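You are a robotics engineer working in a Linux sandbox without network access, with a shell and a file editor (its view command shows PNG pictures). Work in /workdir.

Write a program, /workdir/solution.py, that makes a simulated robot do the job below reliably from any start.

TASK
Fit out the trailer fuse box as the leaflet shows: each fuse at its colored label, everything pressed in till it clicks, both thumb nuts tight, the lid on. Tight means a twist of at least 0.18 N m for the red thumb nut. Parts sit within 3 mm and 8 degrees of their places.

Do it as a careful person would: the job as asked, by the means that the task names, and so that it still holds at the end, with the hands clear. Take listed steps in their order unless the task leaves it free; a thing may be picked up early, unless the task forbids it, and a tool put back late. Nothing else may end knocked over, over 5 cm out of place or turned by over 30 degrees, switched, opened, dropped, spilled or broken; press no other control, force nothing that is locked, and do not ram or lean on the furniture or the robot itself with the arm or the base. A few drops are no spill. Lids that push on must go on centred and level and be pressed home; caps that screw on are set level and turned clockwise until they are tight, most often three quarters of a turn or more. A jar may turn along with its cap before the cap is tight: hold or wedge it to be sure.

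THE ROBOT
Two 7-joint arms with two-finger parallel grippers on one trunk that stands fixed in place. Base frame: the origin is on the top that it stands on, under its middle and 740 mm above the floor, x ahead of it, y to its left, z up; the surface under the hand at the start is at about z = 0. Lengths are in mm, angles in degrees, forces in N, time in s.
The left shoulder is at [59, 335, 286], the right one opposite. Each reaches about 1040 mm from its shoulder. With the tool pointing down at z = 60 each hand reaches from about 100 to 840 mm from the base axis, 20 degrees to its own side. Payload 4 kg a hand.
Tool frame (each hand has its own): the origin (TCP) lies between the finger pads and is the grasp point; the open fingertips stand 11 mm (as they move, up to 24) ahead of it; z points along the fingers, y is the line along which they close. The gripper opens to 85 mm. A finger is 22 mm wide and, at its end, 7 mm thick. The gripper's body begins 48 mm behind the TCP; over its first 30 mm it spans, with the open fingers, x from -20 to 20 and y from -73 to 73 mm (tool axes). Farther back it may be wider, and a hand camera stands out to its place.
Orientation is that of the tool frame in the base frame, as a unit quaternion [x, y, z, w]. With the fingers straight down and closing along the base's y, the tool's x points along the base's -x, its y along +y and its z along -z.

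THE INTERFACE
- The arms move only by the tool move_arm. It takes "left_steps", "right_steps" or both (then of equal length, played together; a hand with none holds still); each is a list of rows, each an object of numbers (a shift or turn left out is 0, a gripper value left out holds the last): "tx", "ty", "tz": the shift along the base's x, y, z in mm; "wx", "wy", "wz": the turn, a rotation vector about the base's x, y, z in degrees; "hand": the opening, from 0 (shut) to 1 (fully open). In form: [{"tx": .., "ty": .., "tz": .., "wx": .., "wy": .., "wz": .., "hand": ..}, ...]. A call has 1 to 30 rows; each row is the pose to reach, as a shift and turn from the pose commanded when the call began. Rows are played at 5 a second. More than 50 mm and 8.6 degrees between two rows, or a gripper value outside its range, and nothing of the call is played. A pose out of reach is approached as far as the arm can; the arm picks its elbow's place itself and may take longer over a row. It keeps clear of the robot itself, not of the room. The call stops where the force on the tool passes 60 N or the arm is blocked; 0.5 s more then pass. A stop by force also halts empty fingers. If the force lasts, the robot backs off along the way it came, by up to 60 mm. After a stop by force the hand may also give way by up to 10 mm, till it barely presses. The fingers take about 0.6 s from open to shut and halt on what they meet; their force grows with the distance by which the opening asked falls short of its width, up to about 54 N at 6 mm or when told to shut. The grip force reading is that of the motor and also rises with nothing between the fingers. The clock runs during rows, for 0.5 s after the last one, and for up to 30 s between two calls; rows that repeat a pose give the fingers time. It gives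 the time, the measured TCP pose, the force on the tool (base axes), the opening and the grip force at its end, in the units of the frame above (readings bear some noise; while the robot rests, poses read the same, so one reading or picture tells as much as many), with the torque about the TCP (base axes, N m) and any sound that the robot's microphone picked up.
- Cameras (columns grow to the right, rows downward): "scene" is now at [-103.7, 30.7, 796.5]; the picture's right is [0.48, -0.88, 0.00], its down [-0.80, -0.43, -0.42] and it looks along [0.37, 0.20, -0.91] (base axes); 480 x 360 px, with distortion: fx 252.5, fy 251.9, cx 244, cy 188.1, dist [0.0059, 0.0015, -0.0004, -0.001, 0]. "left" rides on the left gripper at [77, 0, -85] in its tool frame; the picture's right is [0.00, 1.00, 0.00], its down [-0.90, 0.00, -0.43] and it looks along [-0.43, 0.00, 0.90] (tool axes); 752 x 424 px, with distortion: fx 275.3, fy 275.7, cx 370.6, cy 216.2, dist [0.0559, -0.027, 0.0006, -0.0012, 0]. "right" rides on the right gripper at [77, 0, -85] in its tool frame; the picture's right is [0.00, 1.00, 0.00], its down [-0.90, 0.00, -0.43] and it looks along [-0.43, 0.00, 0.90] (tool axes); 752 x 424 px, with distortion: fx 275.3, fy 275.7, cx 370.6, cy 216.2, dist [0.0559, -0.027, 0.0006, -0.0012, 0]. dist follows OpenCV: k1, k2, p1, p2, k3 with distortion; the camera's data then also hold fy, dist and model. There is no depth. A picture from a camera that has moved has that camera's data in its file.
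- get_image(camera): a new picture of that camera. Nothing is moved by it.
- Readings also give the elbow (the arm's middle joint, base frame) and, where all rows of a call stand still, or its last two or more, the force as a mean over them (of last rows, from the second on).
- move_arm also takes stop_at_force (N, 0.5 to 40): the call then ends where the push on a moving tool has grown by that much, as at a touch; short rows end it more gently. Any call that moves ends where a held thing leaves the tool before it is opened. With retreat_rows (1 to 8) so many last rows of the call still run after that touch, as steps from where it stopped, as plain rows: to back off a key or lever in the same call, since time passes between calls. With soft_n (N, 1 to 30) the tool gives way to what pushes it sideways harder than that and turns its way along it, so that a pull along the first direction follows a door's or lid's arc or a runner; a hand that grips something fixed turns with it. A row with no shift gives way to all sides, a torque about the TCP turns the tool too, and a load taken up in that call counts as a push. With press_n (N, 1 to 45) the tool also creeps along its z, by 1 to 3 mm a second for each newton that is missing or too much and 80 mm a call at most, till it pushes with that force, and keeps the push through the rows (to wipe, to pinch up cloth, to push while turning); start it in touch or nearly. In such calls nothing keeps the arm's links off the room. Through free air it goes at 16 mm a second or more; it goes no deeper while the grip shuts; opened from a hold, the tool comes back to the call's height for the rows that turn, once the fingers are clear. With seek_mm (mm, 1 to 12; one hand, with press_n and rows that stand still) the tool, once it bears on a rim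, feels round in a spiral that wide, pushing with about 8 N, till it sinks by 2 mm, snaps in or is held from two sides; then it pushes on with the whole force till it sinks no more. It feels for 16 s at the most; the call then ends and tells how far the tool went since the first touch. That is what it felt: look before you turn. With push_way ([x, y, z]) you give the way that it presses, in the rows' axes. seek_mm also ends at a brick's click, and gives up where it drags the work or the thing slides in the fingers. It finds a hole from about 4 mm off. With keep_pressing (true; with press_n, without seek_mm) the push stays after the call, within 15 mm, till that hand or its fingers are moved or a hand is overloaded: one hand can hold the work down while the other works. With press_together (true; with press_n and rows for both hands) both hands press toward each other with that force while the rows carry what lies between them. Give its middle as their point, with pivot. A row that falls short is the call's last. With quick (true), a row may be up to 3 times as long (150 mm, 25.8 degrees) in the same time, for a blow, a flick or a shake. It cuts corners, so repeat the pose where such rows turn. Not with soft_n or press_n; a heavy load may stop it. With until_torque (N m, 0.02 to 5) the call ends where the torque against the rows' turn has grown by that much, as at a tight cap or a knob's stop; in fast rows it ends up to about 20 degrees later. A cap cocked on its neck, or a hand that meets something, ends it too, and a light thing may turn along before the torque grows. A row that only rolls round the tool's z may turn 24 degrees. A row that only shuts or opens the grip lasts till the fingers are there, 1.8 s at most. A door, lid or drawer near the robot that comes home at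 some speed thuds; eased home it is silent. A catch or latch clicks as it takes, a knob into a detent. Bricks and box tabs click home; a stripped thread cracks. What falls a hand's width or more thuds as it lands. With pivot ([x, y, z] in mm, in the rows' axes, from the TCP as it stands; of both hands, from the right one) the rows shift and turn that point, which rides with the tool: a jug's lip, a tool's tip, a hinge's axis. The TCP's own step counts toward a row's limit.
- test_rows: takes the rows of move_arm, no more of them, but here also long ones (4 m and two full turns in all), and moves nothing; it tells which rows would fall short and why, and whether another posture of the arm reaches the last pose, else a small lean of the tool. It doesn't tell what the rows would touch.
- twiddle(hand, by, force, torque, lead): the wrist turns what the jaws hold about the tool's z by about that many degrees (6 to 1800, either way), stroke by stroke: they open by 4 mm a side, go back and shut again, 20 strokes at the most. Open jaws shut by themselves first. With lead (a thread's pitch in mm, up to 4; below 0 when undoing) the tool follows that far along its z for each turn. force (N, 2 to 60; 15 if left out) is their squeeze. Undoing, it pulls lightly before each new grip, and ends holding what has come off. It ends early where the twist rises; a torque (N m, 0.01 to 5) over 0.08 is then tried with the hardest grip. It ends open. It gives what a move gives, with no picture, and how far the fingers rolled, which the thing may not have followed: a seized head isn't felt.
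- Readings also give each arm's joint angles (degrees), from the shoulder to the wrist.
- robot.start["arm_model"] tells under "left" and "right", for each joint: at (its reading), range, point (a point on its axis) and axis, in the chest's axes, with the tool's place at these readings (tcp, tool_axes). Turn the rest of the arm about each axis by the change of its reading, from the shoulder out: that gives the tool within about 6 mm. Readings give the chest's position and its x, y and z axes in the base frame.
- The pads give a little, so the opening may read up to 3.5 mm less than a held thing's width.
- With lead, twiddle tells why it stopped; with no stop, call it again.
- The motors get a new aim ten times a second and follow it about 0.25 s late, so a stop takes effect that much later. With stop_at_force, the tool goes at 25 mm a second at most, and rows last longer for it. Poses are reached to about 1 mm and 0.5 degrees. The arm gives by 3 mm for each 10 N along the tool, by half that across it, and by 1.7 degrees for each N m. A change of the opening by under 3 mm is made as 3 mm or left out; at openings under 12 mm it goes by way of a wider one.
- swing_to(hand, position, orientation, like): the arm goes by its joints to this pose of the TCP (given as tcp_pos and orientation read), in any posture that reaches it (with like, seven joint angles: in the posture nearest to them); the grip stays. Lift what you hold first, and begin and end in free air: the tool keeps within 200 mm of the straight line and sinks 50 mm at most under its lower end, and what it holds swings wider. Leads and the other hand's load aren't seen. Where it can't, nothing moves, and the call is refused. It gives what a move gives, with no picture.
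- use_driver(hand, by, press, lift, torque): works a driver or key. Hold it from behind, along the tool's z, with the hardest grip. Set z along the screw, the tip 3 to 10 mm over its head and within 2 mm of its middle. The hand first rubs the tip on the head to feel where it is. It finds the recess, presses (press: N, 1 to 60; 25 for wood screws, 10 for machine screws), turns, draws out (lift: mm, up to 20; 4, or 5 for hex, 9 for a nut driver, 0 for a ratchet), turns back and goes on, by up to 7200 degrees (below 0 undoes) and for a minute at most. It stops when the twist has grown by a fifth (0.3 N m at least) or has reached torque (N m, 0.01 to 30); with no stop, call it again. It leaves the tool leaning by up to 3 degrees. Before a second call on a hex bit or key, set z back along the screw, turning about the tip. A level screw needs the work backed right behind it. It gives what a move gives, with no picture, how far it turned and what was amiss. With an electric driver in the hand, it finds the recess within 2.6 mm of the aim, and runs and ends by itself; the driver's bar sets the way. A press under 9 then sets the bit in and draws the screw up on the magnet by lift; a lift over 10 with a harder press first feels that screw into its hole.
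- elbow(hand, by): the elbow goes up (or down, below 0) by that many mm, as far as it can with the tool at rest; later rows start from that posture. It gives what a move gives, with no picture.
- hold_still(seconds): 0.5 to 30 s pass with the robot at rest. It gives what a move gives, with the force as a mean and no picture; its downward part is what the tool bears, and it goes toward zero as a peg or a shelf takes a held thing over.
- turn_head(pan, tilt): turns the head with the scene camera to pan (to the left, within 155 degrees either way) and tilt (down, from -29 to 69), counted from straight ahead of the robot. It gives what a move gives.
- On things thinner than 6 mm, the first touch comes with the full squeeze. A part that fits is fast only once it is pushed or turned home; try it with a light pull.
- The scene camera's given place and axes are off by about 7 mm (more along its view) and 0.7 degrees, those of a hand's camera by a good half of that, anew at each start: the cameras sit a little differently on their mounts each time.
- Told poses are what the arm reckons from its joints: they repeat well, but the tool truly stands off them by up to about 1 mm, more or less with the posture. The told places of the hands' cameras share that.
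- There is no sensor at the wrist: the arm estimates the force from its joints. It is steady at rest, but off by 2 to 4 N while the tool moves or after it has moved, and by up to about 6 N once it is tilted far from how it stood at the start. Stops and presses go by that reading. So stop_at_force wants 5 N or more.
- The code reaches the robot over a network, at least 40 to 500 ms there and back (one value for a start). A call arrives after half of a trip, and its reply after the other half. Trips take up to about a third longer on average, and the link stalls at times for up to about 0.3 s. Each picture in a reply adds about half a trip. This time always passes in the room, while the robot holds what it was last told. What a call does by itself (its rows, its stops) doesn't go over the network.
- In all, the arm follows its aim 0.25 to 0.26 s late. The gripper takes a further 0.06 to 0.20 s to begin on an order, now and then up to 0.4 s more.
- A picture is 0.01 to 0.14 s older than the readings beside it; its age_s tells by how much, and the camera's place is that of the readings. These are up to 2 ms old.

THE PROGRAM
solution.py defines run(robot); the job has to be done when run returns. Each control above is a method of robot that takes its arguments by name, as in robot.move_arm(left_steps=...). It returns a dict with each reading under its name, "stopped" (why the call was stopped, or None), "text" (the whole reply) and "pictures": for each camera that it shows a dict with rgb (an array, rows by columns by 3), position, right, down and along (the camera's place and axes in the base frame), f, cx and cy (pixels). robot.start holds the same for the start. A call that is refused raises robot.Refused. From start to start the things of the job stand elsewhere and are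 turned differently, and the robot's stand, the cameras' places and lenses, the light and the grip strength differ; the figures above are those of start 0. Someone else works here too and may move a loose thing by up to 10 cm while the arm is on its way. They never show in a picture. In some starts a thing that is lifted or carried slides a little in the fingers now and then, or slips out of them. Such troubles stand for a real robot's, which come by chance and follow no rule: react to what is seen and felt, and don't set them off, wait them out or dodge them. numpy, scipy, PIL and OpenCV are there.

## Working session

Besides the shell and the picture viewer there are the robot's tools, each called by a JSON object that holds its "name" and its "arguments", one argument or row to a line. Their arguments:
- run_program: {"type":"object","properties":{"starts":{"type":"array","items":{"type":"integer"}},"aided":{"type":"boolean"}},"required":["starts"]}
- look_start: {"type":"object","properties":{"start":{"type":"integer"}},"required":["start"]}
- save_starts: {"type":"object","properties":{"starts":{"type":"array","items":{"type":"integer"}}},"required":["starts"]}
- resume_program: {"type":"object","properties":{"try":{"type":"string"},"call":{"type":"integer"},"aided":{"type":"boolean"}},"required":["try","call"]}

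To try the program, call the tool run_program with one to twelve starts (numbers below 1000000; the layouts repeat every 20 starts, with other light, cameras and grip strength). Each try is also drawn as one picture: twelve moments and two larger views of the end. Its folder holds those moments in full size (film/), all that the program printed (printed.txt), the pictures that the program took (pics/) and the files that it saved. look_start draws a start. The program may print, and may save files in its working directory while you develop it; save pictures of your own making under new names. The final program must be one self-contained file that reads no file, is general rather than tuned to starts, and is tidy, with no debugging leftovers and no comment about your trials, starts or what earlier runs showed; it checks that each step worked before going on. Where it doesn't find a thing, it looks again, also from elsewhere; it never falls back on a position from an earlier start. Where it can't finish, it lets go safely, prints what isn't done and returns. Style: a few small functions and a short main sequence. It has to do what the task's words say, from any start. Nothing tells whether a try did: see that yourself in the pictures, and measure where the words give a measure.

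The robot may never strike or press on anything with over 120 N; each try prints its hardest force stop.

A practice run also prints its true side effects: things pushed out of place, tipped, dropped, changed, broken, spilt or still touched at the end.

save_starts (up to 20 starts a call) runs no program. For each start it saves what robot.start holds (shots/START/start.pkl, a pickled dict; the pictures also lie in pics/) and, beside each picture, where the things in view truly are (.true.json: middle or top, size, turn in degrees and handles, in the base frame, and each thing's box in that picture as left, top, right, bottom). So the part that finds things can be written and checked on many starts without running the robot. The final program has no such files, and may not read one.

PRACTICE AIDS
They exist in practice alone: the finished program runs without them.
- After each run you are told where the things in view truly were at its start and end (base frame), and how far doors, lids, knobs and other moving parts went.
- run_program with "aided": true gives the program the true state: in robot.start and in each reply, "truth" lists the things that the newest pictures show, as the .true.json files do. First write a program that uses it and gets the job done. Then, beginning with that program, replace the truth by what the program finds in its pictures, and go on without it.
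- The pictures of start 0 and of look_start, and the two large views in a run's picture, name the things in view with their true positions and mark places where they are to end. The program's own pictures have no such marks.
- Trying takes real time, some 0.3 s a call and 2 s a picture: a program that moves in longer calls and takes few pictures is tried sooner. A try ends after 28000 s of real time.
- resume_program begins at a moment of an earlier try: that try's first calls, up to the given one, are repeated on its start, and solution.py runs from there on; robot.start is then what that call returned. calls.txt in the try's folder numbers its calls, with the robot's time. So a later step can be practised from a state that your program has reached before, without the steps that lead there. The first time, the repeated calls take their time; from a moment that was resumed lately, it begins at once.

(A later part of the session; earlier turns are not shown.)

```bash
cd /workdir && cat src/a_geom.py src/b_see.py
```

```text
"""Fits out the trailer fuse box: relays, blade fuses, main fuse, thumb nuts and lid.

Lengths are in mm and angles in degrees; poses are 4 x 4 matrices in the base frame.
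"""
from collections import Counter, defaultdict
from contextlib import suppress
from dataclasses import dataclass, replace
from functools import lru_cache
from itertools import islice, product
from operator import itemgetter

import cv2
import numpy as np
from numpy.linalg import inv, norm
from scipy.optimize import least_squares
from scipy.spatial.transform import Rotation


class Trouble(Exception):
    """A step did not work out."""


# ---------------------------------------------------------------- geometry

def shift(x=0., y=0., z=0.):
    pose = np.eye(4)
    pose[:3, 3] = x, y, z
    return pose


def turn(x=0., y=0., z=0.):
    pose = np.eye(4)
    pose[:3, :3] = cv2.Rodrigues(np.radians([x, y, z], dtype=float))[0]
    return pose


def apply(pose, points):
    return np.asarray(points) @ pose[:3, :3].T + pose[:3, 3]


def flat(x, y, yaw, z=0.):
    return shift(x, y, z) @ turn(z=yaw)


def heading_of(pose):
    return np.degrees(np.arctan2(pose[1, 0], pose[0, 0]))


def difference(start, end):
    """The shift and the rotation vector, in base axes, that lead from one pose to another."""
    return end[:3, 3] - start[:3, 3], Rotation.from_matrix(end[:3, :3] @ start[:3, :3].T).as_rotvec(degrees=True)


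def displaced(pose, move, rotation=(0, 0, 0)):
    """The pose shifted, and turned about its own origin, along the base axes."""
    return shift(*pose[:3, 3] + move) @ turn(*rotation) @ shift(*-pose[:3, 3]) @ pose


DOWN = turn(y=180)


@dataclass
class Solid:
    """An upright box or cylinder of one paint."""
    paint: str
    x: float
    y: float
    bottom: float
    top: float
    length: float
    width: float = None

    def __post_init__(self):
        self.round = self.width is None
        if self.round:
            angles = np.radians(np.arange(0, 360, 22.5))
            outline = np.c_[np.cos(angles), np.sin(angles)] * self.length * .506
        else:
            outline = np.array([(1, 1), (-1, 1), (-1, -1), (1, -1)]) * (self.length / 2, self.width / 2)
        self.outline = outline + (self.x, self.y)
        self.middle = np.array([self.x, self.y, (self.bottom + self.top) / 2])
        self.half = np.array([self.length, self.width or self.length, self.top - self.bottom]) / 2
        sides = np.roll(outline, -1, 0) - outline
        outward = np.c_[sides[:, 1], -sides[:, 0], 0 * sides[:, 0]] / norm(sides, axis=1)[:, None]
        self.normals = np.r_[outward, [(0, 0, -1), (0, 0, 1)]]
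        self.offsets = np.r_[(outward[:, :2] * self.outline).sum(1), -self.bottom, self.top]

    def hides(self, points, eye):
        depth = self.offsets - .15 - points @ self.normals.T
        rate = (eye - points) @ self.normals.T + 1e-9
        enter = np.where(rate < 0, depth / rate, 0).max(1).clip(0)
        return enter < np.where(rate > 0, depth / rate, 1).min(1)


class Shape:
    """Solids that belong together, with sample points on their edges and faces."""

    def __init__(self, spacing, *solids):
        self.solids, edges, faces = solids, [], []

        def between(a, b, spacing):
            count = max(round(norm(np.subtract(b, a)) / spacing), 1)
            return np.linspace(a, b, 2 * count + 1)[1::2]

        for s in solids:
            paint = list(PAINTS).index(s.paint)
            for i, (a, b) in enumerate(zip(s.outline, np.roll(s.outline, -1, 0))):
                side, before = s.normals[i], s.normals[:-2][i - 1]
                lines = [([*a, s.bottom], [*b, s.bottom], s.normals[-2], False), ([*a, s.top], [*b, s.top], s.normals[-1], False),
                         ([*a, s.bottom], [*a, s.top], before, s.round)]
                for start, end, other, smooth in lines:
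                    if norm(np.subtract(end, start)) > spacing / 4:
                        edges += [[*p, *side, *other, paint, smooth] for p in between(start, end, spacing)]
                if s.top - s.bottom > spacing / 2 and (i % 2 or not s.round):
                    faces += [[*p, z, *side, paint] for p in between(a, b, 2 * spacing) for z in between(s.bottom, s.top, 2 * spacing)]
            spread = s.half[:2] * (.75 if s.round else 1)
            faces += [[s.x + x, s.y + y, z, 0, 0, up, paint] for x, y in product(*(between(-h, h, 2 * spacing) for h in spread))
                      for z, up in ((s.bottom, -1), (s.top, 1))]
        self.edges, self.faces = np.array(edges), np.array(faces)
        corners = np.array([s.middle + sign * s.half for s in solids for sign in (-1, 1)])
        self.middles, self.halves, self.rounds = (np.array([getattr(s, name) for s in solids]) for name in ("middle", "half", "round"))
        self.middle, self.half, self.top = (corners.max(0) + corners.min(0)) / 2, np.ptp(corners, axis=0) / 2, corners[:, 2].max()

    def gap(self, balls, pose):
        """The least distance, up to 30 mm, between the shape at a pose and some balls (x, y, z, radius)."""
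        points, radii = (balls[:, :3] - pose[:3, 3]) @ pose[:3, :3], balls[:, 3]
        close = (abs(points - self.middle) - self.half).max(1) < radii + 30
        offsets = abs(points[close, None] - self.middles)
        beyond = offsets - self.halves
        across = np.where(self.rounds, norm(offsets[..., :2], axis=2) - self.halves[:, 0], beyond[..., :2].max(2))
        return (np.maximum(across, beyond[..., 2]) - radii[close, None]).min(initial=30)

    def balls(self, pose):
        return np.pad(apply(pose, self.edges[::3, :3]), ((0, 0), (0, 1)))

    def visible(self, points, eye):
        return ~np.any([s.hides(points, eye) for s in self.solids], axis=0)


# ---------------------------------------------------------------- the things of the job

PAINTS = {"table": (130, 130, 130), "dark": (56, 53, 55), "white": (215, 213, 208), "metal": (150, 150, 152), "mirror": (150, 150, 152),
          "wood": (185, 147, 111), "red": (190, 80, 80), "orange": (215, 125, 60), "yellow": (179, 156, 55), "green": (71, 125, 75),
          "blue": (68, 96, 185), "teal": (73, 136, 142), "glass": (112, 128, 122)}

# A plug-in part has its origin under the middle of its body, z toward its top and its key toward -x.
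BLADES = [Solid("metal", 0, y, -12, 0, 1.6, 8) for y in (-8, 8)]
PINS = [Solid("metal", x, y, -12, 0, 1, 6) for x, y in ((-8, 0), (8, 0), (0, -7.4), (0, 7.4))]
SHAPES = {colour: Shape(3, Solid(colour, 0, 0, 0, 21, 9, 29), *BLADES) for colour in ("red", "orange", "yellow", "green", "blue")}
SHAPES["breaker"] = Shape(3, Solid("mirror", 0, 0, 0, 28, 9, 29), Solid("dark", 0, 0, 28, 31, 5, 9), *BLADES)
SHAPES["relay"] = Shape(3, Solid("dark", 0, 0, 0, 27, 28, 28), Solid("white", -15.5, 0, 0, 27, 3, 4), *PINS)
SHAPES["flasher"] = Shape(3, Solid("white", 0, 0, 0, 7, 28, 28), Solid("white", -15.25, 0, .5, 7, 2.5, 3.6), Solid("teal", 0, 0, 7, 31, 26), *PINS)
SHAPES["main fuse"] = Shape(3, Solid("white", 0, 0, 1.2, 13, 22, 28), Solid("mirror", 0, 0, 0, 1.2, 18, 83))
SHAPES["nut"] = Shape(3, Solid("red", 0, 0, 4, 19, 25.5), Solid("yellow", 0, 0, 0, 4, 17), *[Solid("dark", 0, 0, z, z + .1, 8) for z in (-.1, 19)])
SHAPES["lid"] = Shape(5, Solid("glass", 0, 0, 0, 58, 156, 223), Solid("dark", 0, 0, 58, 76, 12, 59))
BODIES = {shape: Shape(3, *shape.solids[:-2]) for shape in SHAPES.values() if shape.solids[-1] is BLADES[-1]}
RESTS = dict.fromkeys(SHAPES, [turn(y=tilt) for tilt in (0, 45, 90, 130)] + [turn(x=45), turn(x=90)])
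RESTS["nut"] = RESTS["main fuse"] = [turn(y=tilt) for tilt in (0, 90, 180)]
RESTS["relay"] = RESTS["flasher"] = [turn(y=tilt) @ turn(z=roll)
                                     for tilt, roll in ((0, 0), (180, 0), (90, 0), (90, 90), (90, 270), (90, 167), (90, 193), (98, 180))]

# The box has x toward its relay sockets; rows are listed from its left (+y) to its right.
SOCKETS = list(zip(("relay", "flasher", "relay", "relay"), [(47, y) for y in (78, 26, -26, -78)]))
HOLDERS = list(zip(("green", "yellow", "breaker", "orange", "blue", "red", "orange", "yellow", "green", "breaker"),
                   product((-6, -47), (80, 40, 0, -40, -80))))
STUDS = [(31, -150), (-31, -150)]
BOX = Shape(4.5, Solid("mirror", 0, -30, 0, 4, 170, 308), Solid("dark", 0, 0, 4, 12, 156, 224), Solid("dark", 0, 0, 12, 22, 148, 216),
            *[Solid(kind if kind in PAINTS else "white", x - 18.1, y, 22, 22.3, 12.3, 30.35) for kind, (x, y) in HOLDERS],
            *[Solid("dark", x, y, 22, 40, 16, 36) for _, (x, y) in HOLDERS], *[Solid("dark", x, y, 22, 40, 35, 35) for _, (x, y) in SOCKETS],
            *[Solid("red", x, y, 4, 30, 21) for x, y in STUDS], *[Solid("metal", x, y, 30, 41, 6) for x, y in STUDS])
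FUSES = [kind for kind, shape in SHAPES.items() if shape in BODIES]
RACK_PLACES = ([(FUSES, x, y) for x, y in product((-25, 20), range(-92, 93, 46))]
               + [(["main fuse"], -78, 60), (["nut"], -78, -30), (["nut"], -78, -90)])
RACK = Shape(10, Solid("wood", 0, 0, 0, 10, 220, 240), Solid("wood", -23, 0, 10, 22, 174, 240), Solid("wood", 98, 0, 10, 22, 24, 240),
             *[Solid("dark", x, 0, 22, 22.1, 2.5, 240) for x in (-25, 20)])
LEAFLET = Shape(15, Solid("white", 149, 0, -2, 0, 298, 421))
LEAFLET_LEAN = turn(y=-62)
LEAFLET_AND_STAND = Shape(500, Solid("white", 150, 0, -180, 0, 304, 425))
CABLE = Shape(500, Solid("red", 31, -125, 4, 14, 8, 34))
TRUNK = Shape(500, Solid("dark", 0, 0, 0, 70, 92), Solid("dark", -5, 0, 70, 115, 135, 64), Solid("dark", -20, 0, 115, 350, 70, 50),
              Solid("dark", -55, 0, 350, 850, 90, 50), *[Solid("white", 60, y, 0, 340, 105) for y in (-330, 330)])


# ---------------------------------------------------------------- seeing

def features(rgb):
    """Log brightness and two hue coordinates of colours."""
    r, g, b = np.moveaxis(np.asarray(rgb, np.float32), -1, 0)
    total = r + g + b + 30
    return np.stack([np.log(total / 420), 2 * (r - g) / total, 2 * (g - b) / total], -1)


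PAINT_HUES = features(list(PAINTS.values()))[:, 1:]
PAINT_SHADES = np.array([{"dark": -1, "white": 1}.get(name, 0) for name in PAINTS], np.float32)
PAINT_WAYS = np.c_[PAINT_SHADES, 2 * PAINT_HUES / np.maximum(norm(PAINT_HUES, axis=1, keepdims=True), .25)]
PAINT_IS_KNOWN = np.array([name not in ("metal", "mirror") for name in PAINTS])
PAINT_GLINTS = np.array([name in ("metal", "white") for name in PAINTS])


class Camera:
    """What is learnt about a hand's camera: its offset on the mount and its colour cast."""

    def __init__(self):
        self.offset, self.doubt, self.cast = np.eye(4), 6, np.ones(3, np.float32)


class View:
    """One picture of a hand's camera, freed of distortion."""

    def __init__(self, picture, camera, tool, opening):
        self.camera, self.blockers = camera, []
        self.lens = np.array([[picture["f"], 0, picture["cx"] - .5], [0, picture["fy"], picture["cy"] - .5], [0, 0, 1]])
        self.rgb = cv2.undistort(picture["rgb"], self.lens, np.array(picture["dist"]))
        self.told = shift(*picture["position"])
        self.told[:3, :3] = Rotation.from_matrix(np.transpose([picture[k] for k in ("right", "down", "along")])).as_matrix()
        self.free = cv2.erode((self.rgb.max(2) > 0).astype(np.uint8), np.ones((7, 7)), borderValue=0)
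        for low, high in finger_boxes(opening):
            corners = self.project(apply(tool, list(product(*zip(np.subtract(low, camera.doubt), np.add(high, camera.doubt))))))
            cv2.fillConvexPoly(self.free, cv2.convexHull(corners.astype(np.int32)), 0)

    @property
    def pose(self):
        return self.told @ self.camera.offset

    def project(self, points, poses=np.eye(4)):
        matrices = (self.lens @ inv(self.pose)[:3] @ poses).astype(np.float32)
        image = np.c_[points, np.ones(len(points))].astype(np.float32) @ np.swapaxes(matrices, -1, -2)
        return image[..., :2] / np.maximum(image[..., 2:], 1)

    @lru_cache(16)
    def layer(self, blur):
        """The blurred features, and as a fourth one the amount of fine bright detail."""
        sharp = features(self.rgb / self.camera.cast)
        detail = cv2.morphologyEx(cv2.GaussianBlur(sharp[..., 0], (0, 0), .7), cv2.MORPH_TOPHAT, np.ones((9, 9)))
        return cv2.GaussianBlur(np.dstack([sharp, detail]), (0, 0), blur)

    def sees(self, points):
        """Which points the picture shows. Blockers, if there are any, take the place of the fingers' mask."""
        pixels = self.project(points)
        if not self.blockers:
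            return sample(self.free, pixels[None])[0] > 0
        clear = [shape.visible(apply(inv(pose), points), (inv(pose) @ self.pose)[:3, 3]) for shape, pose in self.blockers]
        return np.all(clear, 0) & (abs(pixels - self.lens[:2, 2]) < (350, 200)).all(1)

    def outline(self, shape, pose):
        """The visible edge points of a shape, their outward picture normals, their paints, and which of them bound a solid."""
        eye = (inv(pose) @ self.pose)[:3, 3]
        points, one, other, paint, smooth = np.split(shape.edges, [3, 6, 9, 10], 1)
        facing = [((eye - points) * normal).sum(1) > 0 for normal in (one, other)]
        bounds = facing[0] != facing[1]
        keep = np.where(smooth[:, 0], bounds, facing[0] | facing[1])
        keep[keep] = shape.visible(points[keep], eye) & self.sees(apply(pose, points[keep]))
        points, one, other = points[keep], one[keep], other[keep]
        here, ahead, outside = (self.project(points + step, pose) for step in (0, np.cross(one, other), one + other))
        normals = (ahead - here)[:, ::-1] * (1, -1)
        normals *= np.sign((normals * (outside - here)).sum(1, keepdims=True)) / (norm(normals, axis=1, keepdims=True) + 1e-6)
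        return points, normals.astype(np.float32), paint[keep, 0].astype(int), bounds[keep]

    def surface(self, shape, pose):
        """The visible face points of a shape, their paints, and how squarely they are seen."""
        eye = (inv(pose) @ self.pose)[:3, 3]
        points, normals, paints = np.split(shape.faces, [3, 6], 1)
        facing = ((eye - points) * normals).sum(1) / norm(eye - points, axis=1)
        keep = facing > .1
        keep[keep] = shape.visible(points[keep], eye) & self.sees(apply(pose, points[keep]))
        return points[keep], paints[keep, 0].astype(int), facing[keep] ** 2


def sample(image, pixels):
    if not pixels.size:
        return np.zeros(pixels.shape[:2] + image.shape[2:], image.dtype)
    return cv2.remap(image, np.ascontiguousarray(pixels, np.float32), None, cv2.INTER_LINEAR)


GRID_ORIGIN, GRID_STEP, GRID_SIZE = np.array([-150, -720]), 3, (360, 560)
DISC = cv2.getStructuringElement(cv2.MORPH_ELLIPSE, (17, 17))


def grid_points(height):
    cells = np.indices(GRID_SIZE).reshape(2, -1).T
    return np.c_[GRID_ORIGIN + GRID_STEP * cells, np.broadcast_to(height, len(cells))]


def top_views(views, height):
    """Each view redrawn as a map of the level at this height; NaN where it doesn't see."""
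    maps, points = [], grid_points(height)
    for view in views:
        pixels = view.project(points).reshape(*GRID_SIZE, 2)
        seen = sample(view.free, pixels) > 0
        layer = sample(view.layer(.7), pixels)[..., :3]
        layer[~seen] = np.nan
        maps.append(layer)
    return np.array(maps)


def middle_of(maps):
    """The median over the maps that see a place; zero where none does."""
    count = np.isfinite(maps).sum(0, keepdims=True)
    ordered = np.sort(maps, 0)
    return np.nan_to_num(sum(np.take_along_axis(ordered, i.clip(0), 0)[0] for i in ((count - 1) // 2, count // 2)) / 2)


def rough_place(views, solids, height, yaws, near=(300, 0), within=900, weights=(1, 2, 2)):
    """The level pose at which the solids, drawn from above, best match the views; and how well they do."""
    maps = top_views(views, height)
    maps[..., 0] -= np.nanmedian(maps[..., 0].reshape(len(maps), -1), 1)[:, None, None]
    table, best = middle_of(maps) * np.float32(weights), []
    for yaw in yaws:
        outlines = [s.outline @ turn(z=yaw)[:2, :2].T / GRID_STEP for s in solids]
        low = np.concatenate(outlines).min(0) - 6
        size = np.ceil(np.concatenate(outlines).max(0) + 6 - low).astype(int)
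        drawing = np.full((*size * 3, 3), PAINTS["table"], np.uint8)
        for s, outline in zip(solids, outlines):
            cv2.fillConvexPoly(drawing, np.rint((outline - low)[:, ::-1] * 3 + 1).astype(np.int32), PAINTS[s.paint])
        drawing = cv2.GaussianBlur(features(drawing) * np.float32(weights), (0, 0), 3)[1::3, 1::3]
        match = cv2.matchTemplate(table.clip(drawing.min((0, 1)), drawing.max((0, 1))), drawing, cv2.TM_CCOEFF_NORMED)
        places = GRID_ORIGIN + GRID_STEP * (np.indices(match.shape).reshape(2, -1).T - low)
        match = match.ravel() * (norm(places - near, axis=1) < within)
        best.append((match.max(), *places[match.argmax()], yaw))
    quality, *place = max(best)
    return flat(*place), quality


def hue_gap(colours, paints):
    """How far colours lie from paints, which may look somewhat paler or richer."""
    hues = PAINT_HUES[paints]
    richness = (colours[..., 1:3] * hues).sum(-1, keepdims=True) / ((hues ** 2).sum(-1, keepdims=True) + 1e-4)
    return norm(colours[..., 1:3] - richness.clip(.7, 1.8) * hues, axis=-1)


def likeness(shape, views, poses, blur):
    """How well the shape explains the views at each of some poses, all of which lie near the first."""
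    total = np.zeros(len(poses))
    for view in views:
        layer = view.layer(blur)
        points, normals, paints, bounds = view.outline(shape, poses[0])
        pixels = view.project(points, poses)
        across, along = ((sample(layer, pixels - way * (blur + .3)) - sample(layer, pixels + way * (blur + .3)))[..., :3]
                         for way in (normals, normals[:, ::-1] * np.float32([1, -1])))
        size, noise = (np.sqrt(np.einsum("pnk,pnk->pn", step, step)) for step in (across, along))
        contrast = np.where(bounds & PAINT_IS_KNOWN[paints], np.einsum("pnk,nk->pn", across, PAINT_WAYS[paints]), size - noise)
        total += (contrast / (abs(contrast) + 1.5 * noise + .08)).sum(1) / (len(points) / 2 + len(shape.edges) / 4)
        points, paints, weights = view.surface(shape, poses[0])
        colours, glints = sample(layer, view.project(points, poses)), PAINT_GLINTS[paints]
        total += .5 * (np.exp(-(hue_gap(colours, paints) / .2) ** 2) - 1) @ (weights * PAINT_IS_KNOWN[paints]) / (weights.sum() + .1)
        total += .3 * colours[..., 3] / (colours[..., 3] + .15) @ np.where(glints, 1 / (glints.sum() + 4), -1 / ((~glints).sum() + 4))
    return total / max(len(views), 1)


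def nudged(shape, pose, nudges):
    """Copies of a pose, each shifted and turned about the shape's middle by one row of nudges."""
    poses, middle = np.tile(pose, (len(nudges), 1, 1)), apply(pose, shape.middle)
    poses[:, :3, :3] = Rotation.from_rotvec(nudges[:, 3:], degrees=True).as_matrix() @ pose[:3, :3]
    poses[:, :3, 3] = middle + nudges[:, :3] - poses[:, :3, :3] @ shape.middle
    return poses


def climb(shape, views, pose, spread, blurs, count=100, ground=None):
    """Improves a pose by trying ever closer random changes; returns the likeness and the pose."""
    random, spread = np.random.default_rng(0), np.diag(spread) if np.ndim(spread) == 1 else spread
    for blur in blurs:
        nudges = random.normal(size=(count // 2, len(spread))) @ spread
        nudges = np.r_[0 * nudges[:1], nudges, -nudges]
        poses = nudged(shape, pose, nudges)
        best = nudges[np.argsort(-rating(shape, views, poses, blur, ground))[:8]]
        pose = nudged(shape, pose, best.mean(0)[None])[0]
        spread = np.linalg.qr(np.r_[.35 * spread, best * .3], mode="r")
    poses = pose[None].copy()
    return rating(shape, views, poses, blurs[-1], ground)[0], poses[0]


def rating(shape, views, poses, blur, ground):
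    """The likeness; with a ground, the poses are first set down on it, and those that lie low are preferred."""
    if ground is None:
        return likeness(shape, views, poses, blur)
    points = shape.edges[:, :3] @ poses[:, :3, :3].transpose(0, 2, 1) + poses[:, None, :3, 3]
    poses[:, 2, 3] += (sample(ground, points[..., 1::-1] - GRID_ORIGIN[::-1]) - points[..., 2]).max(1)
    return likeness(shape, views, poses, blur) - .004 * (poses[:, 2] @ [*shape.middle, 1])


def height_map(fixtures):
    """The height of whatever a loose part would rest on, mm by mm; a dark line on wood is a slit."""
    ground = np.zeros(np.multiply(GRID_SIZE, GRID_STEP), np.float32)
    for solid, pose in sorted(((solid, pose) for shape, pose in fixtures for solid in shape.solids), key=lambda one: one[0].top):
        outline = apply(pose, np.pad(solid.outline, ((0, 0), (0, 1))))[:, 1::-1] - GRID_ORIGIN[::-1]
        cv2.fillConvexPoly(ground, np.rint(outline).astype(np.int32), solid.top - 12 * (solid.length < 3))
    return cv2.erode(ground, np.ones((4, 4)))


def colour_edges(shape, view, pose, reach):
    """Points on the edges of a shape's coloured solids, the places where the picture shows them, and their normals."""
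    points, normals, paints, bounds = view.outline(shape, pose)
    keep = bounds & (norm(PAINT_HUES[paints], axis=1) > .3)
    points, normals, paints, steps = points[keep], normals[keep], paints[keep], np.arange(-reach - 1, reach + 1.1, .2)
    pixels = view.project(points, pose)
    colours = sample(cv2.GaussianBlur(view.rgb / view.camera.cast, (0, 0), .7), pixels[:, None] + normals[:, None] * steps[:, None])
    profile = np.einsum("nsk,nk->ns", -np.diff(colours), PAINT_WAYS[paints, 1:])
    slope = profile[:, :-10] - profile[:, 10:]
    best = slope.argmax(1)
    keep = (slope.max(1) > 20) & (best > 0) & (best < slope.shape[1] - 1)
    return points[keep], (pixels + normals * steps[5:-5][best, None])[keep], normals[keep]


def fit_edges(shape, views, pose, camera=None, guides=None):
    """Fits a level shape to the colour edges in the views, and with it the offset of the camera, if one is given."""
    def setting(x):
        if camera:
            camera.offset = shift(*x[4:7]) @ turn(*x[7:])
        return displaced(pose, (*x[:2], 0), (0, 0, x[2]))

    def misfit(x):
        now = setting(x)
        gaps = [((view.project(points, now) - pixels) * normals).sum(1) + x[3] for view, (points, pixels, normals) in zip(views, matches)]
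        return np.concatenate(gaps + [x * (.01, .01, .01, 1, .1, .1, .1, 1, 1, 1)[:len(x)]])

    x = np.r_[0, 0, 0, 0, np.ravel(difference(np.eye(4), camera.offset)) if camera else []]
    for reach in (4, 3, 2):
        matches = [colour_edges(shape, view, guide, reach) for view, guide in zip(views, guides or [setting(x)] * len(views))]
        for scale in (3, .4):
            x = x + least_squares(lambda d: misfit(x + d - 1), np.ones(len(x)), loss="soft_l1", f_scale=scale, diff_step=.05, max_nfev=12).x - 1
        guides = None
    return setting(x)


def stand_out(view, paint):
    """A picture of how strongly each pixel shows the paint."""
    layer, way = view.layer(.7)[..., :3], PAINT_WAYS[list(PAINTS).index(paint)] / 2
    if paint == "dark":
        return -layer[..., 0] / 2 - (norm(layer[..., 1:], axis=2) - .08).clip(0)
    if paint == "white":
        return layer[..., 0] / 2 - norm(layer[..., 1:], axis=2)
    if paint == "mirror":
        return cv2.GaussianBlur(abs(layer[..., 0] - cv2.GaussianBlur(layer[..., 0], (0, 0), 12)), (0, 0), 3)
    return (layer @ way - 1.5 * abs(layer @ np.float32([0, way[2], -way[1]]))).clip(0)


def patches(views, paint, heights, ignored):
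    """Small patches of a paint, at the heights of a map, on which the views agree; each with its strength. Some solids are left out."""
    points, maps = grid_points(heights.ravel()), []
    for view in views:
        free, pixels = view.free.copy(), view.project(points).reshape(*GRID_SIZE, 2)
        for solid, pose in ignored:
            corners = [(*corner, z) for corner in solid.outline for z in (solid.bottom, solid.top)]
            cv2.fillConvexPoly(free, cv2.convexHull(view.project(corners, pose).clip(-5000, 5000).astype(np.int32)), 0)
        picture, seen = sample(stand_out(view, paint), pixels), sample(cv2.erode(free, np.ones((3, 3))), pixels) > 0
        patch = cv2.morphologyEx(np.where(seen, picture, np.median(picture[seen]) if seen.any() else 0), cv2.MORPH_TOPHAT, DISC)
        maps.append(np.where(seen, patch, np.nan))
    level = cv2.GaussianBlur(middle_of(np.array(maps)), (0, 0), 2)
    peaks = np.flatnonzero((level == cv2.dilate(level, np.ones((9, 9)))) & (level > .1))
    return list(zip(level.ravel()[peaks], points[peaks]))


def recognise(kind, views, point, ground, reach=12):
    """The likeness and the pose of a part whose body is near a point, in any way that it may rest."""
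    shape, tries = SHAPES[kind], []
    steps = np.array(sorted(product(np.arange(-reach, reach + 1, 3), repeat=2), key=norm))
    for rest, yaw in product(RESTS[kind], range(0, 360, 15)):
        poses = np.tile(shift(*point) @ turn(z=yaw) @ rest @ shift(z=-shape.top / 2), (len(steps), 1, 1))
        poses[:, :2, 3] += steps
        scores = rating(shape, views, poses, 2, ground)
        tries.append((scores.max(), poses[scores.argmax()]))
    tries = sorted(tries, key=lambda one: -one[0])[:10]
    tries = [climb(shape, views, pose, (1.2, 1.2, 0, 3, 3, 4), (2, 2, 1, 1, 1), 60, ground) for _, pose in tries]
    pose = max(tries, key=lambda one: one[0])[1]
    return refine(shape, views, pose, ground)


def refine(shape, views, pose, ground):
    """The likeness and the exact pose of a part that rests about as given: level if it is nearly so, else in any way."""
    upright = pose[:3, np.argmax(abs(pose[2, :3]))]
    lean = np.degrees(np.cross(upright * np.sign(upright[2]), (0, 0, 1)))
    if norm(lean) < 4:
        pose = climb(shape, views, nudged(shape, pose, np.r_[0, 0, 0, lean][None])[0], (1, 1, 0, 0, 0, 2), (2, 1, 1, 1, 1), 60, ground)[1]
    else:
        pose = climb(shape, views, pose, (1, 1, .5, 3, 3, 3), (2, 2) + (1,) * 6)[1]
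    return likeness(shape, views, pose[None], 1)[0], pose
```

```bash
cd /workdir && cat src/c_arm.py src/d_bench.py
```

```text
# ---------------------------------------------------------------- arms

SHOULDER = {"left": np.array([60., 330, 286]), "right": np.array([60., -330, 286])}
JOINT_SIGNS = {"left": np.array([-1, 1, 1, 1, 1, 1, 1]), "right": np.array([1, 1, -1, 1, -1, 1, -1])}
UPPER_ARM, FOREARM, HAND_LENGTH = 421, 314, 310
FULL_OPENING, LOWEST_WAY, HOVER, HANDOVER_SLACK = 85, 110, 50, 16


def posture(side, pose):
    """The joint angles that reach a tool pose with the elbow straight up, or None."""
    wrist = pose[:3, 3] - HAND_LENGTH * pose[:3, 2] - SHOULDER[side]
    span = norm(wrist)
    if not 250 < span < 722:
        return None
    heading = np.degrees(np.arctan2(wrist[1], wrist[0]))
    bend = np.degrees(np.arccos((span ** 2 - UPPER_ARM ** 2 - FOREARM ** 2) / (2 * UPPER_ARM * FOREARM)))
    lean = np.degrees(np.arccos(wrist[2] / span) - np.arccos((UPPER_ARM ** 2 + span ** 2 - FOREARM ** 2) / (2 * UPPER_ARM * span)))
    m = (turn(z=heading) @ turn(y=lean + bend)).T @ pose @ turn(z=180)
    swivel, pitch, roll = np.degrees([np.arctan2(m[1, 2], m[0, 2]), np.arccos(np.clip(m[2, 2], -1, 1)), np.arctan2(m[2, 1], -m[2, 0])])
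    return np.array([heading, lean, 0, bend, swivel, pitch, roll]) * JOINT_SIGNS[side]


def elbow_and_tool(side, angles):
    heading, lean, twist, bend, swivel, pitch, roll = angles * JOINT_SIGNS[side]
    elbow = shift(*SHOULDER[side]) @ turn(z=heading) @ turn(y=lean) @ turn(z=twist) @ shift(z=UPPER_ARM)
    return elbow[:3, 3], elbow @ turn(y=bend) @ shift(z=FOREARM) @ turn(z=swivel) @ turn(y=pitch) @ turn(z=roll + 180) @ shift(z=HAND_LENGTH)


def strain(side, pose):
    """How awkward a tool pose is for an arm: 0 for an easy one, infinite if it is out of reach."""
    angles = posture(side, pose)
    if angles is None:
        return np.inf
    heading, _, _, bend, swivel, pitch, roll = abs(angles)
    load = np.array([(heading - 70) / 45, (bend - 130) / 15, (55 - bend) / 35, (swivel - 50) / 60,
                     (pitch - 90) / 20, (25 - pitch) / 22, (roll - 110) / 52])
    return np.inf if load.max() > 1 else (load.clip(0) ** 2 + 3 * load.clip(0) ** 8).sum()


@lru_cache(None)
def hand_balls(opening):
    """Balls (x, y, z, radius) in the tool frame that stand for fingers, gripper body, camera and wrist."""
    balls = [(0, 0, z, 47) for z in range(-115, -340, -25)] + [(0, y, -75, 30) for y in (-30, 0, 30)] + [(x, 0, -98, 34) for x in (50, 78)]
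    for low, high in finger_boxes(opening):
        spacing = 4 if high[2] > -10 else 8
        axes = [np.linspace(a, b, int((b - a) / spacing) + 2) for a, b in zip(low, high)]
        balls += [(*p, 0 if spacing == 4 else 2) for p in product(*axes)
                  if p[2] == high[2] or p[0] in (low[0], high[0]) and p[1] in (low[1], high[1])]
    return np.array(balls)


@lru_cache(None)
def hand_shape(opening, with_camera=True):
    boxes = finger_boxes(opening) + [((20, -34, -132), (112, 34, -86))] * with_camera
    return Shape(500, Solid("dark", 0, 0, -340, -75, 84),
                 *[Solid("dark", (a + d) / 2, (b + e) / 2, c, f, d - a, e - b) for (a, b, c), (d, e, f) in boxes])


def arm_balls(side, pose, opening):
    balls = hand_balls(round(opening)).copy()
    balls[:, :3] = apply(pose, balls[:, :3])
    elbow = elbow_and_tool(side, posture(side, pose))[0]
    return np.r_[balls, np.linspace([*elbow, 60], [*apply(pose, (0, 0, -HAND_LENGTH)), 55], 7)]


class Arm:
    """One arm; it keeps track of the pose last asked for."""

    def __init__(self, robot, side):
        self.robot, self.side, self.reply = robot, side, robot.start
        self.pose = self.measured()
        self.camera, self.box, self.held, self.grip, self.clicked = Camera(), None, None, None, False

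    def reading(self, name):
        return np.array(self.reply[f"{self.side}_{name}"], float)

    def measured(self):
        pose = shift(*self.reading("tcp_pos"))
        pose[:3, :3] = Rotation.from_quat(self.reading("orientation")).as_matrix()
        return pose

    @property
    def width(self):
        return float(self.reading("gripper_width"))

    @property
    def carried(self):
        """The pose of the held part."""
        return self.measured() @ inv(self.grip.pose)

    def hand(self, with_camera=True):
        return hand_shape(round(self.width), with_camera), self.measured()

    def look(self):
        picture = self.robot.get_image(camera=self.side)["pictures"][self.side]
        return View(picture, self.camera, self.measured(), self.width)

    def note(self, reply):
        self.reply = reply
        self.clicked |= "snap" in str(reply.get("heard")) or "click" in str(reply.get("heard"))
        return reply["stopped"]

    def swing(self, pose, like=None):
        """Goes to a pose by the joints; returns whether the robot took the order."""
        try:
            stopped = self.note(self.robot.swing_to(hand=self.side, position=pose[:3, 3].tolist(),
                                                    like=list(posture(self.side, pose) if like is None else like),
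                                                    orientation=Rotation.from_matrix(pose[:3, :3]).as_quat().tolist()))
        except self.robot.Refused:
            return False
        self.pose = self.measured() if stopped else pose
        if stopped:
            raise Trouble(stopped)
        return True

    def relax(self):
        """Aims at the pose that the tool really has, which takes off any push."""
        self.pose = self.measured()
        self.swing(self.pose, self.reading("joint angles"))

    def move(self, *waypoints, opening=None, step=48, rest=0, **options):
        """Moves through the waypoints on straight lines; returns why it was stopped, or None."""
        poses, last = [], self.pose
        for goal in waypoints:
            move, rotation = difference(last, goal)
            only_rolls = norm(move) < .01 and norm(np.cross(rotation, last[:3, 2])) < .01
            count = int(max(norm(move) / step, norm(rotation) / (22 if only_rolls else 8.4)) + .999)
            poses += [displaced(last, move * i / count, rotation * i / count) for i in range(1, count + 1)]
            last = goal
        poses += [last] * rest
        grip = {} if opening is None else {"hand": min(opening / FULL_OPENING, 1)}
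        for first in range(0, len(poses), 30):
            rows = [dict(zip(("tx", "ty", "tz", "wx", "wy", "wz"), np.r_[difference(self.pose, p)].tolist()), **grip)
                    for p in poses[first:first + 30]]
            stopped = self.note(self.robot.move_arm(**{f"{self.side}_steps": rows}, **options))
            if stopped:
                self.relax()
                return stopped
            self.pose = poses[first:first + 30][-1]

    def go(self, *waypoints, **options):
        """A move that has to run to its end."""
        stopped = self.move(*waypoints, **options)
        if stopped:
            raise Trouble(stopped)


def finger_tips(opening):
    """How far the fingertips stand ahead of the TCP."""
    return np.interp(opening, (0, 10, 28, 42, 60, 85), (23.6, 23.5, 22.3, 20.8, 17.6, 11))


def finger_boxes(opening):
    """Lower and upper corners, in the tool frame, of boxes that hold the fingers."""
    inner, tip = opening / 2, finger_tips(opening)
    parts = [(11, 0, 7.5, tip - 38, tip), (11, 0, 13.5, tip - 44, tip - 7), (16, 0, 33, tip - 62, tip - 40), (19.5, 0, 52 - inner / 2, -75, tip - 52)]
    return [((-x, min(ys), back), (x, max(ys), front)) for x, near, far, back, front in parts
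            for ys in ((inner + near, inner + far), (-inner - near, -inner - far))]


# ---------------------------------------------------------------- moving about the bench

@dataclass(eq=False)
class Part:
    kind: str
    pose: np.ndarray
    measured: bool = False
    fitted: bool = False
    troubles: int = 0
    tried: tuple = ()

    @property
    def shape(self):
        return SHAPES[self.kind]

    @property
    def middle(self):
        return apply(self.pose, (0, 0, self.shape.top / 2))


class Bench:
    """The two arms and what is known of the things around them."""

    def __init__(self, robot):
        self.robot, self.arms = robot, [Arm(robot, side) for side in SHOULDER]
        self.fixtures, self.parts, self.views, self.blanks = {TRUNK: np.eye(4)}, [], [], defaultdict(list)
        self.ground = self.begun = None

    def other(self, arm):
        return self.arms[arm is self.arms[0]]

    def loose(self, kind=None):
        return [part for part in self.parts if not part.fitted and kind in (None, part.kind)]

    def forget(self, part):
        """Notes that a part is not, or no longer, at its place."""
        self.parts.remove(part)
        self.blanks[part.kind].append(part.middle)

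    def gap(self, balls, but=(), floor=0):
        things = [*self.fixtures.items(), *((part.shape, part.pose) for part in self.parts if part not in but)]
        return min((balls[:, 2] - balls[:, 3]).min() - floor, *(shape.gap(balls, pose) for shape, pose in things))

    def room(self, arm, pose, opening, but=()):
        """The clearance of an arm at a pose; below zero if it collides or can't reach."""
        return -np.inf if posture(arm.side, pose) is None else self.gap(arm_balls(arm.side, pose, opening), but)

    def leeway(self, arm, pose, floor=0):
        """The clearance of an arm and of what it carries, from the other hand too."""
        if posture(arm.side, pose) is None:
            return -np.inf
        balls = arm_balls(arm.side, pose, arm.width)
        if arm.held:
            balls = np.r_[balls, arm.held.shape.balls(pose @ inv(arm.grip.pose))]
        shape, place = self.other(arm).hand()
        return min(self.gap(balls, floor=floor), shape.gap(balls, place))


def way_out(bench, arm, pose, height, pull):
    """Poses that back the tool out to a height, part of the way also toward the shoulder, and the least leeway between them."""
    inward = (SHOULDER[arm.side] - pose[:3, 3]) * (1, 1, 0)
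    first, last = (pose @ shift(z=-max(0, z - pose[2, 3]) / max(-pose[2, 2], .5)) for z in (LOWEST_WAY, height))
    last = displaced(last, pull * inward / norm(inward))
    return [first, last], min(bench.leeway(arm, between) for between in np.linspace(first, last, 6)[1:])


def route(bench, arm, goal):
    """The lowest free way to a goal, else the least tight one, or None: poses that lead out, across (as the joints swing) and in."""
    best, ends = (-6, None), lru_cache(None)(lambda end, height, pull: way_out(bench, arm, (arm.pose, goal)[end], height, pull))
    for height, *pulls in sorted(product((LOWEST_WAY, 150, 200, 260, 330, 400), (0, 150, -100), (0, 150, -100)), key=lambda way: np.abs(way).sum()):
        (out, one), (back, other) = (ends(end, height, pull) for end, pull in enumerate(pulls))
        if min(one, other) - 6 > best[0]:
            first, last = posture(arm.side, out[-1]), posture(arm.side, back[-1])
            first[6] += 360 * np.round((arm.reading("joint angles") - first)[[4, 6]].sum() / 360)
            across = [elbow_and_tool(arm.side, angles)[1] for angles in np.linspace(first, last, int(abs(last - first).max() / 4) + 2)]
            spare = min(one - 6, other - 6, *(bench.leeway(arm, pose, floor=66) - 12 for pose in across))
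            best = max(best, (spare, (out, across[1:], [back[0], goal])), key=itemgetter(0))
            if spare > 0:
                break
    return best[1]


def travel(bench, arm, goal, opening=None):
    """Takes the tool up, across and down to the goal."""
    way = route(bench, arm, goal)
    if not way:
        raise Trouble("there is no free way for the arm")
    out, across, back = way
    if abs(posture(arm.side, across[-1]) - arm.reading("joint angles")).max() > 35:
        arm.go(*out)
        half = len(across) // 2
        if arm.swing(across[-1]):
            across = []
        elif arm.swing(across[half]):
            across = [] if arm.swing(across[-1]) else across[half:]
        out = []
    arm.go(*out, *across[1:-1:2], *across[-1:], *back, opening=opening, rest=1)
    if norm(difference(goal, arm.measured())[0]) > 4:
        raise Trouble("the arm fell short")


def park(bench, arm):
    outward = np.sign(SHOULDER[arm.side][1])
    goal = flat(290, 600 * outward, 170 * outward, 330) @ DOWN
    if norm(difference(arm.pose, goal)[0]) > 5:
        travel(bench, arm, goal, None if arm.held else FULL_OPENING)


def viewpoints(bench, arm, spot, height):
    """Free tool poses from which the hand's camera looks down on a spot, each with its awkwardness."""
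    found = []
    for yaw, (ahead, aside), higher in product(range(0, 360, 20), ((40, 0), (-20, 0), (-75, 0), (0, 80), (0, -80)), (0, 70)):
        pose = flat(*spot[:2], yaw, height + higher) @ shift(-ahead, aside) @ DOWN
        cost = strain(arm.side, pose) + abs(ahead - 40) / 80 + abs(aside) / 80 + higher / 50
        if cost < np.inf and bench.room(arm, pose, FULL_OPENING) > 15:
            found.append((cost, pose))
    return found


def pick_viewpoints(choices, count):
    """A few easy viewpoints from different sides, and their cost."""
    picked, total = [], 0
    for _ in range(count):
        costs = [cost + sum(3 * (pose[:3, 0] @ other[:3, 0] + .5).clip(0) for other in picked) for cost, pose in choices]
        picked += [choices[np.argmin(costs)][1]] if choices else []
        total += min(costs, default=np.inf)
    return total, picked


def look_round(bench, spot, height, count=3, arms=None):
    """Pictures of a spot from several sides, taken by the arm that gets there best."""
    plans = [(*pick_viewpoints(viewpoints(bench, arm, spot, height), count), arm) for arm in arms or bench.arms]
    _, poses, arm = min(plans, key=lambda plan: plan[0] + norm(plan[2].pose[:2, 3] - spot[:2]) / 500)
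    views = []
    if poses:
        park(bench, bench.other(arm))
    for pose in sorted(poses, key=lambda pose: posture(arm.side, pose)[6], reverse=bool(arm.reading("joint angles")[6] > 0)):
        with suppress(Trouble):
            travel(bench, arm, pose, FULL_OPENING)
            views.append(arm.look())
    if not views:
        raise Trouble("no hand gets a view of the place")
    return views
```

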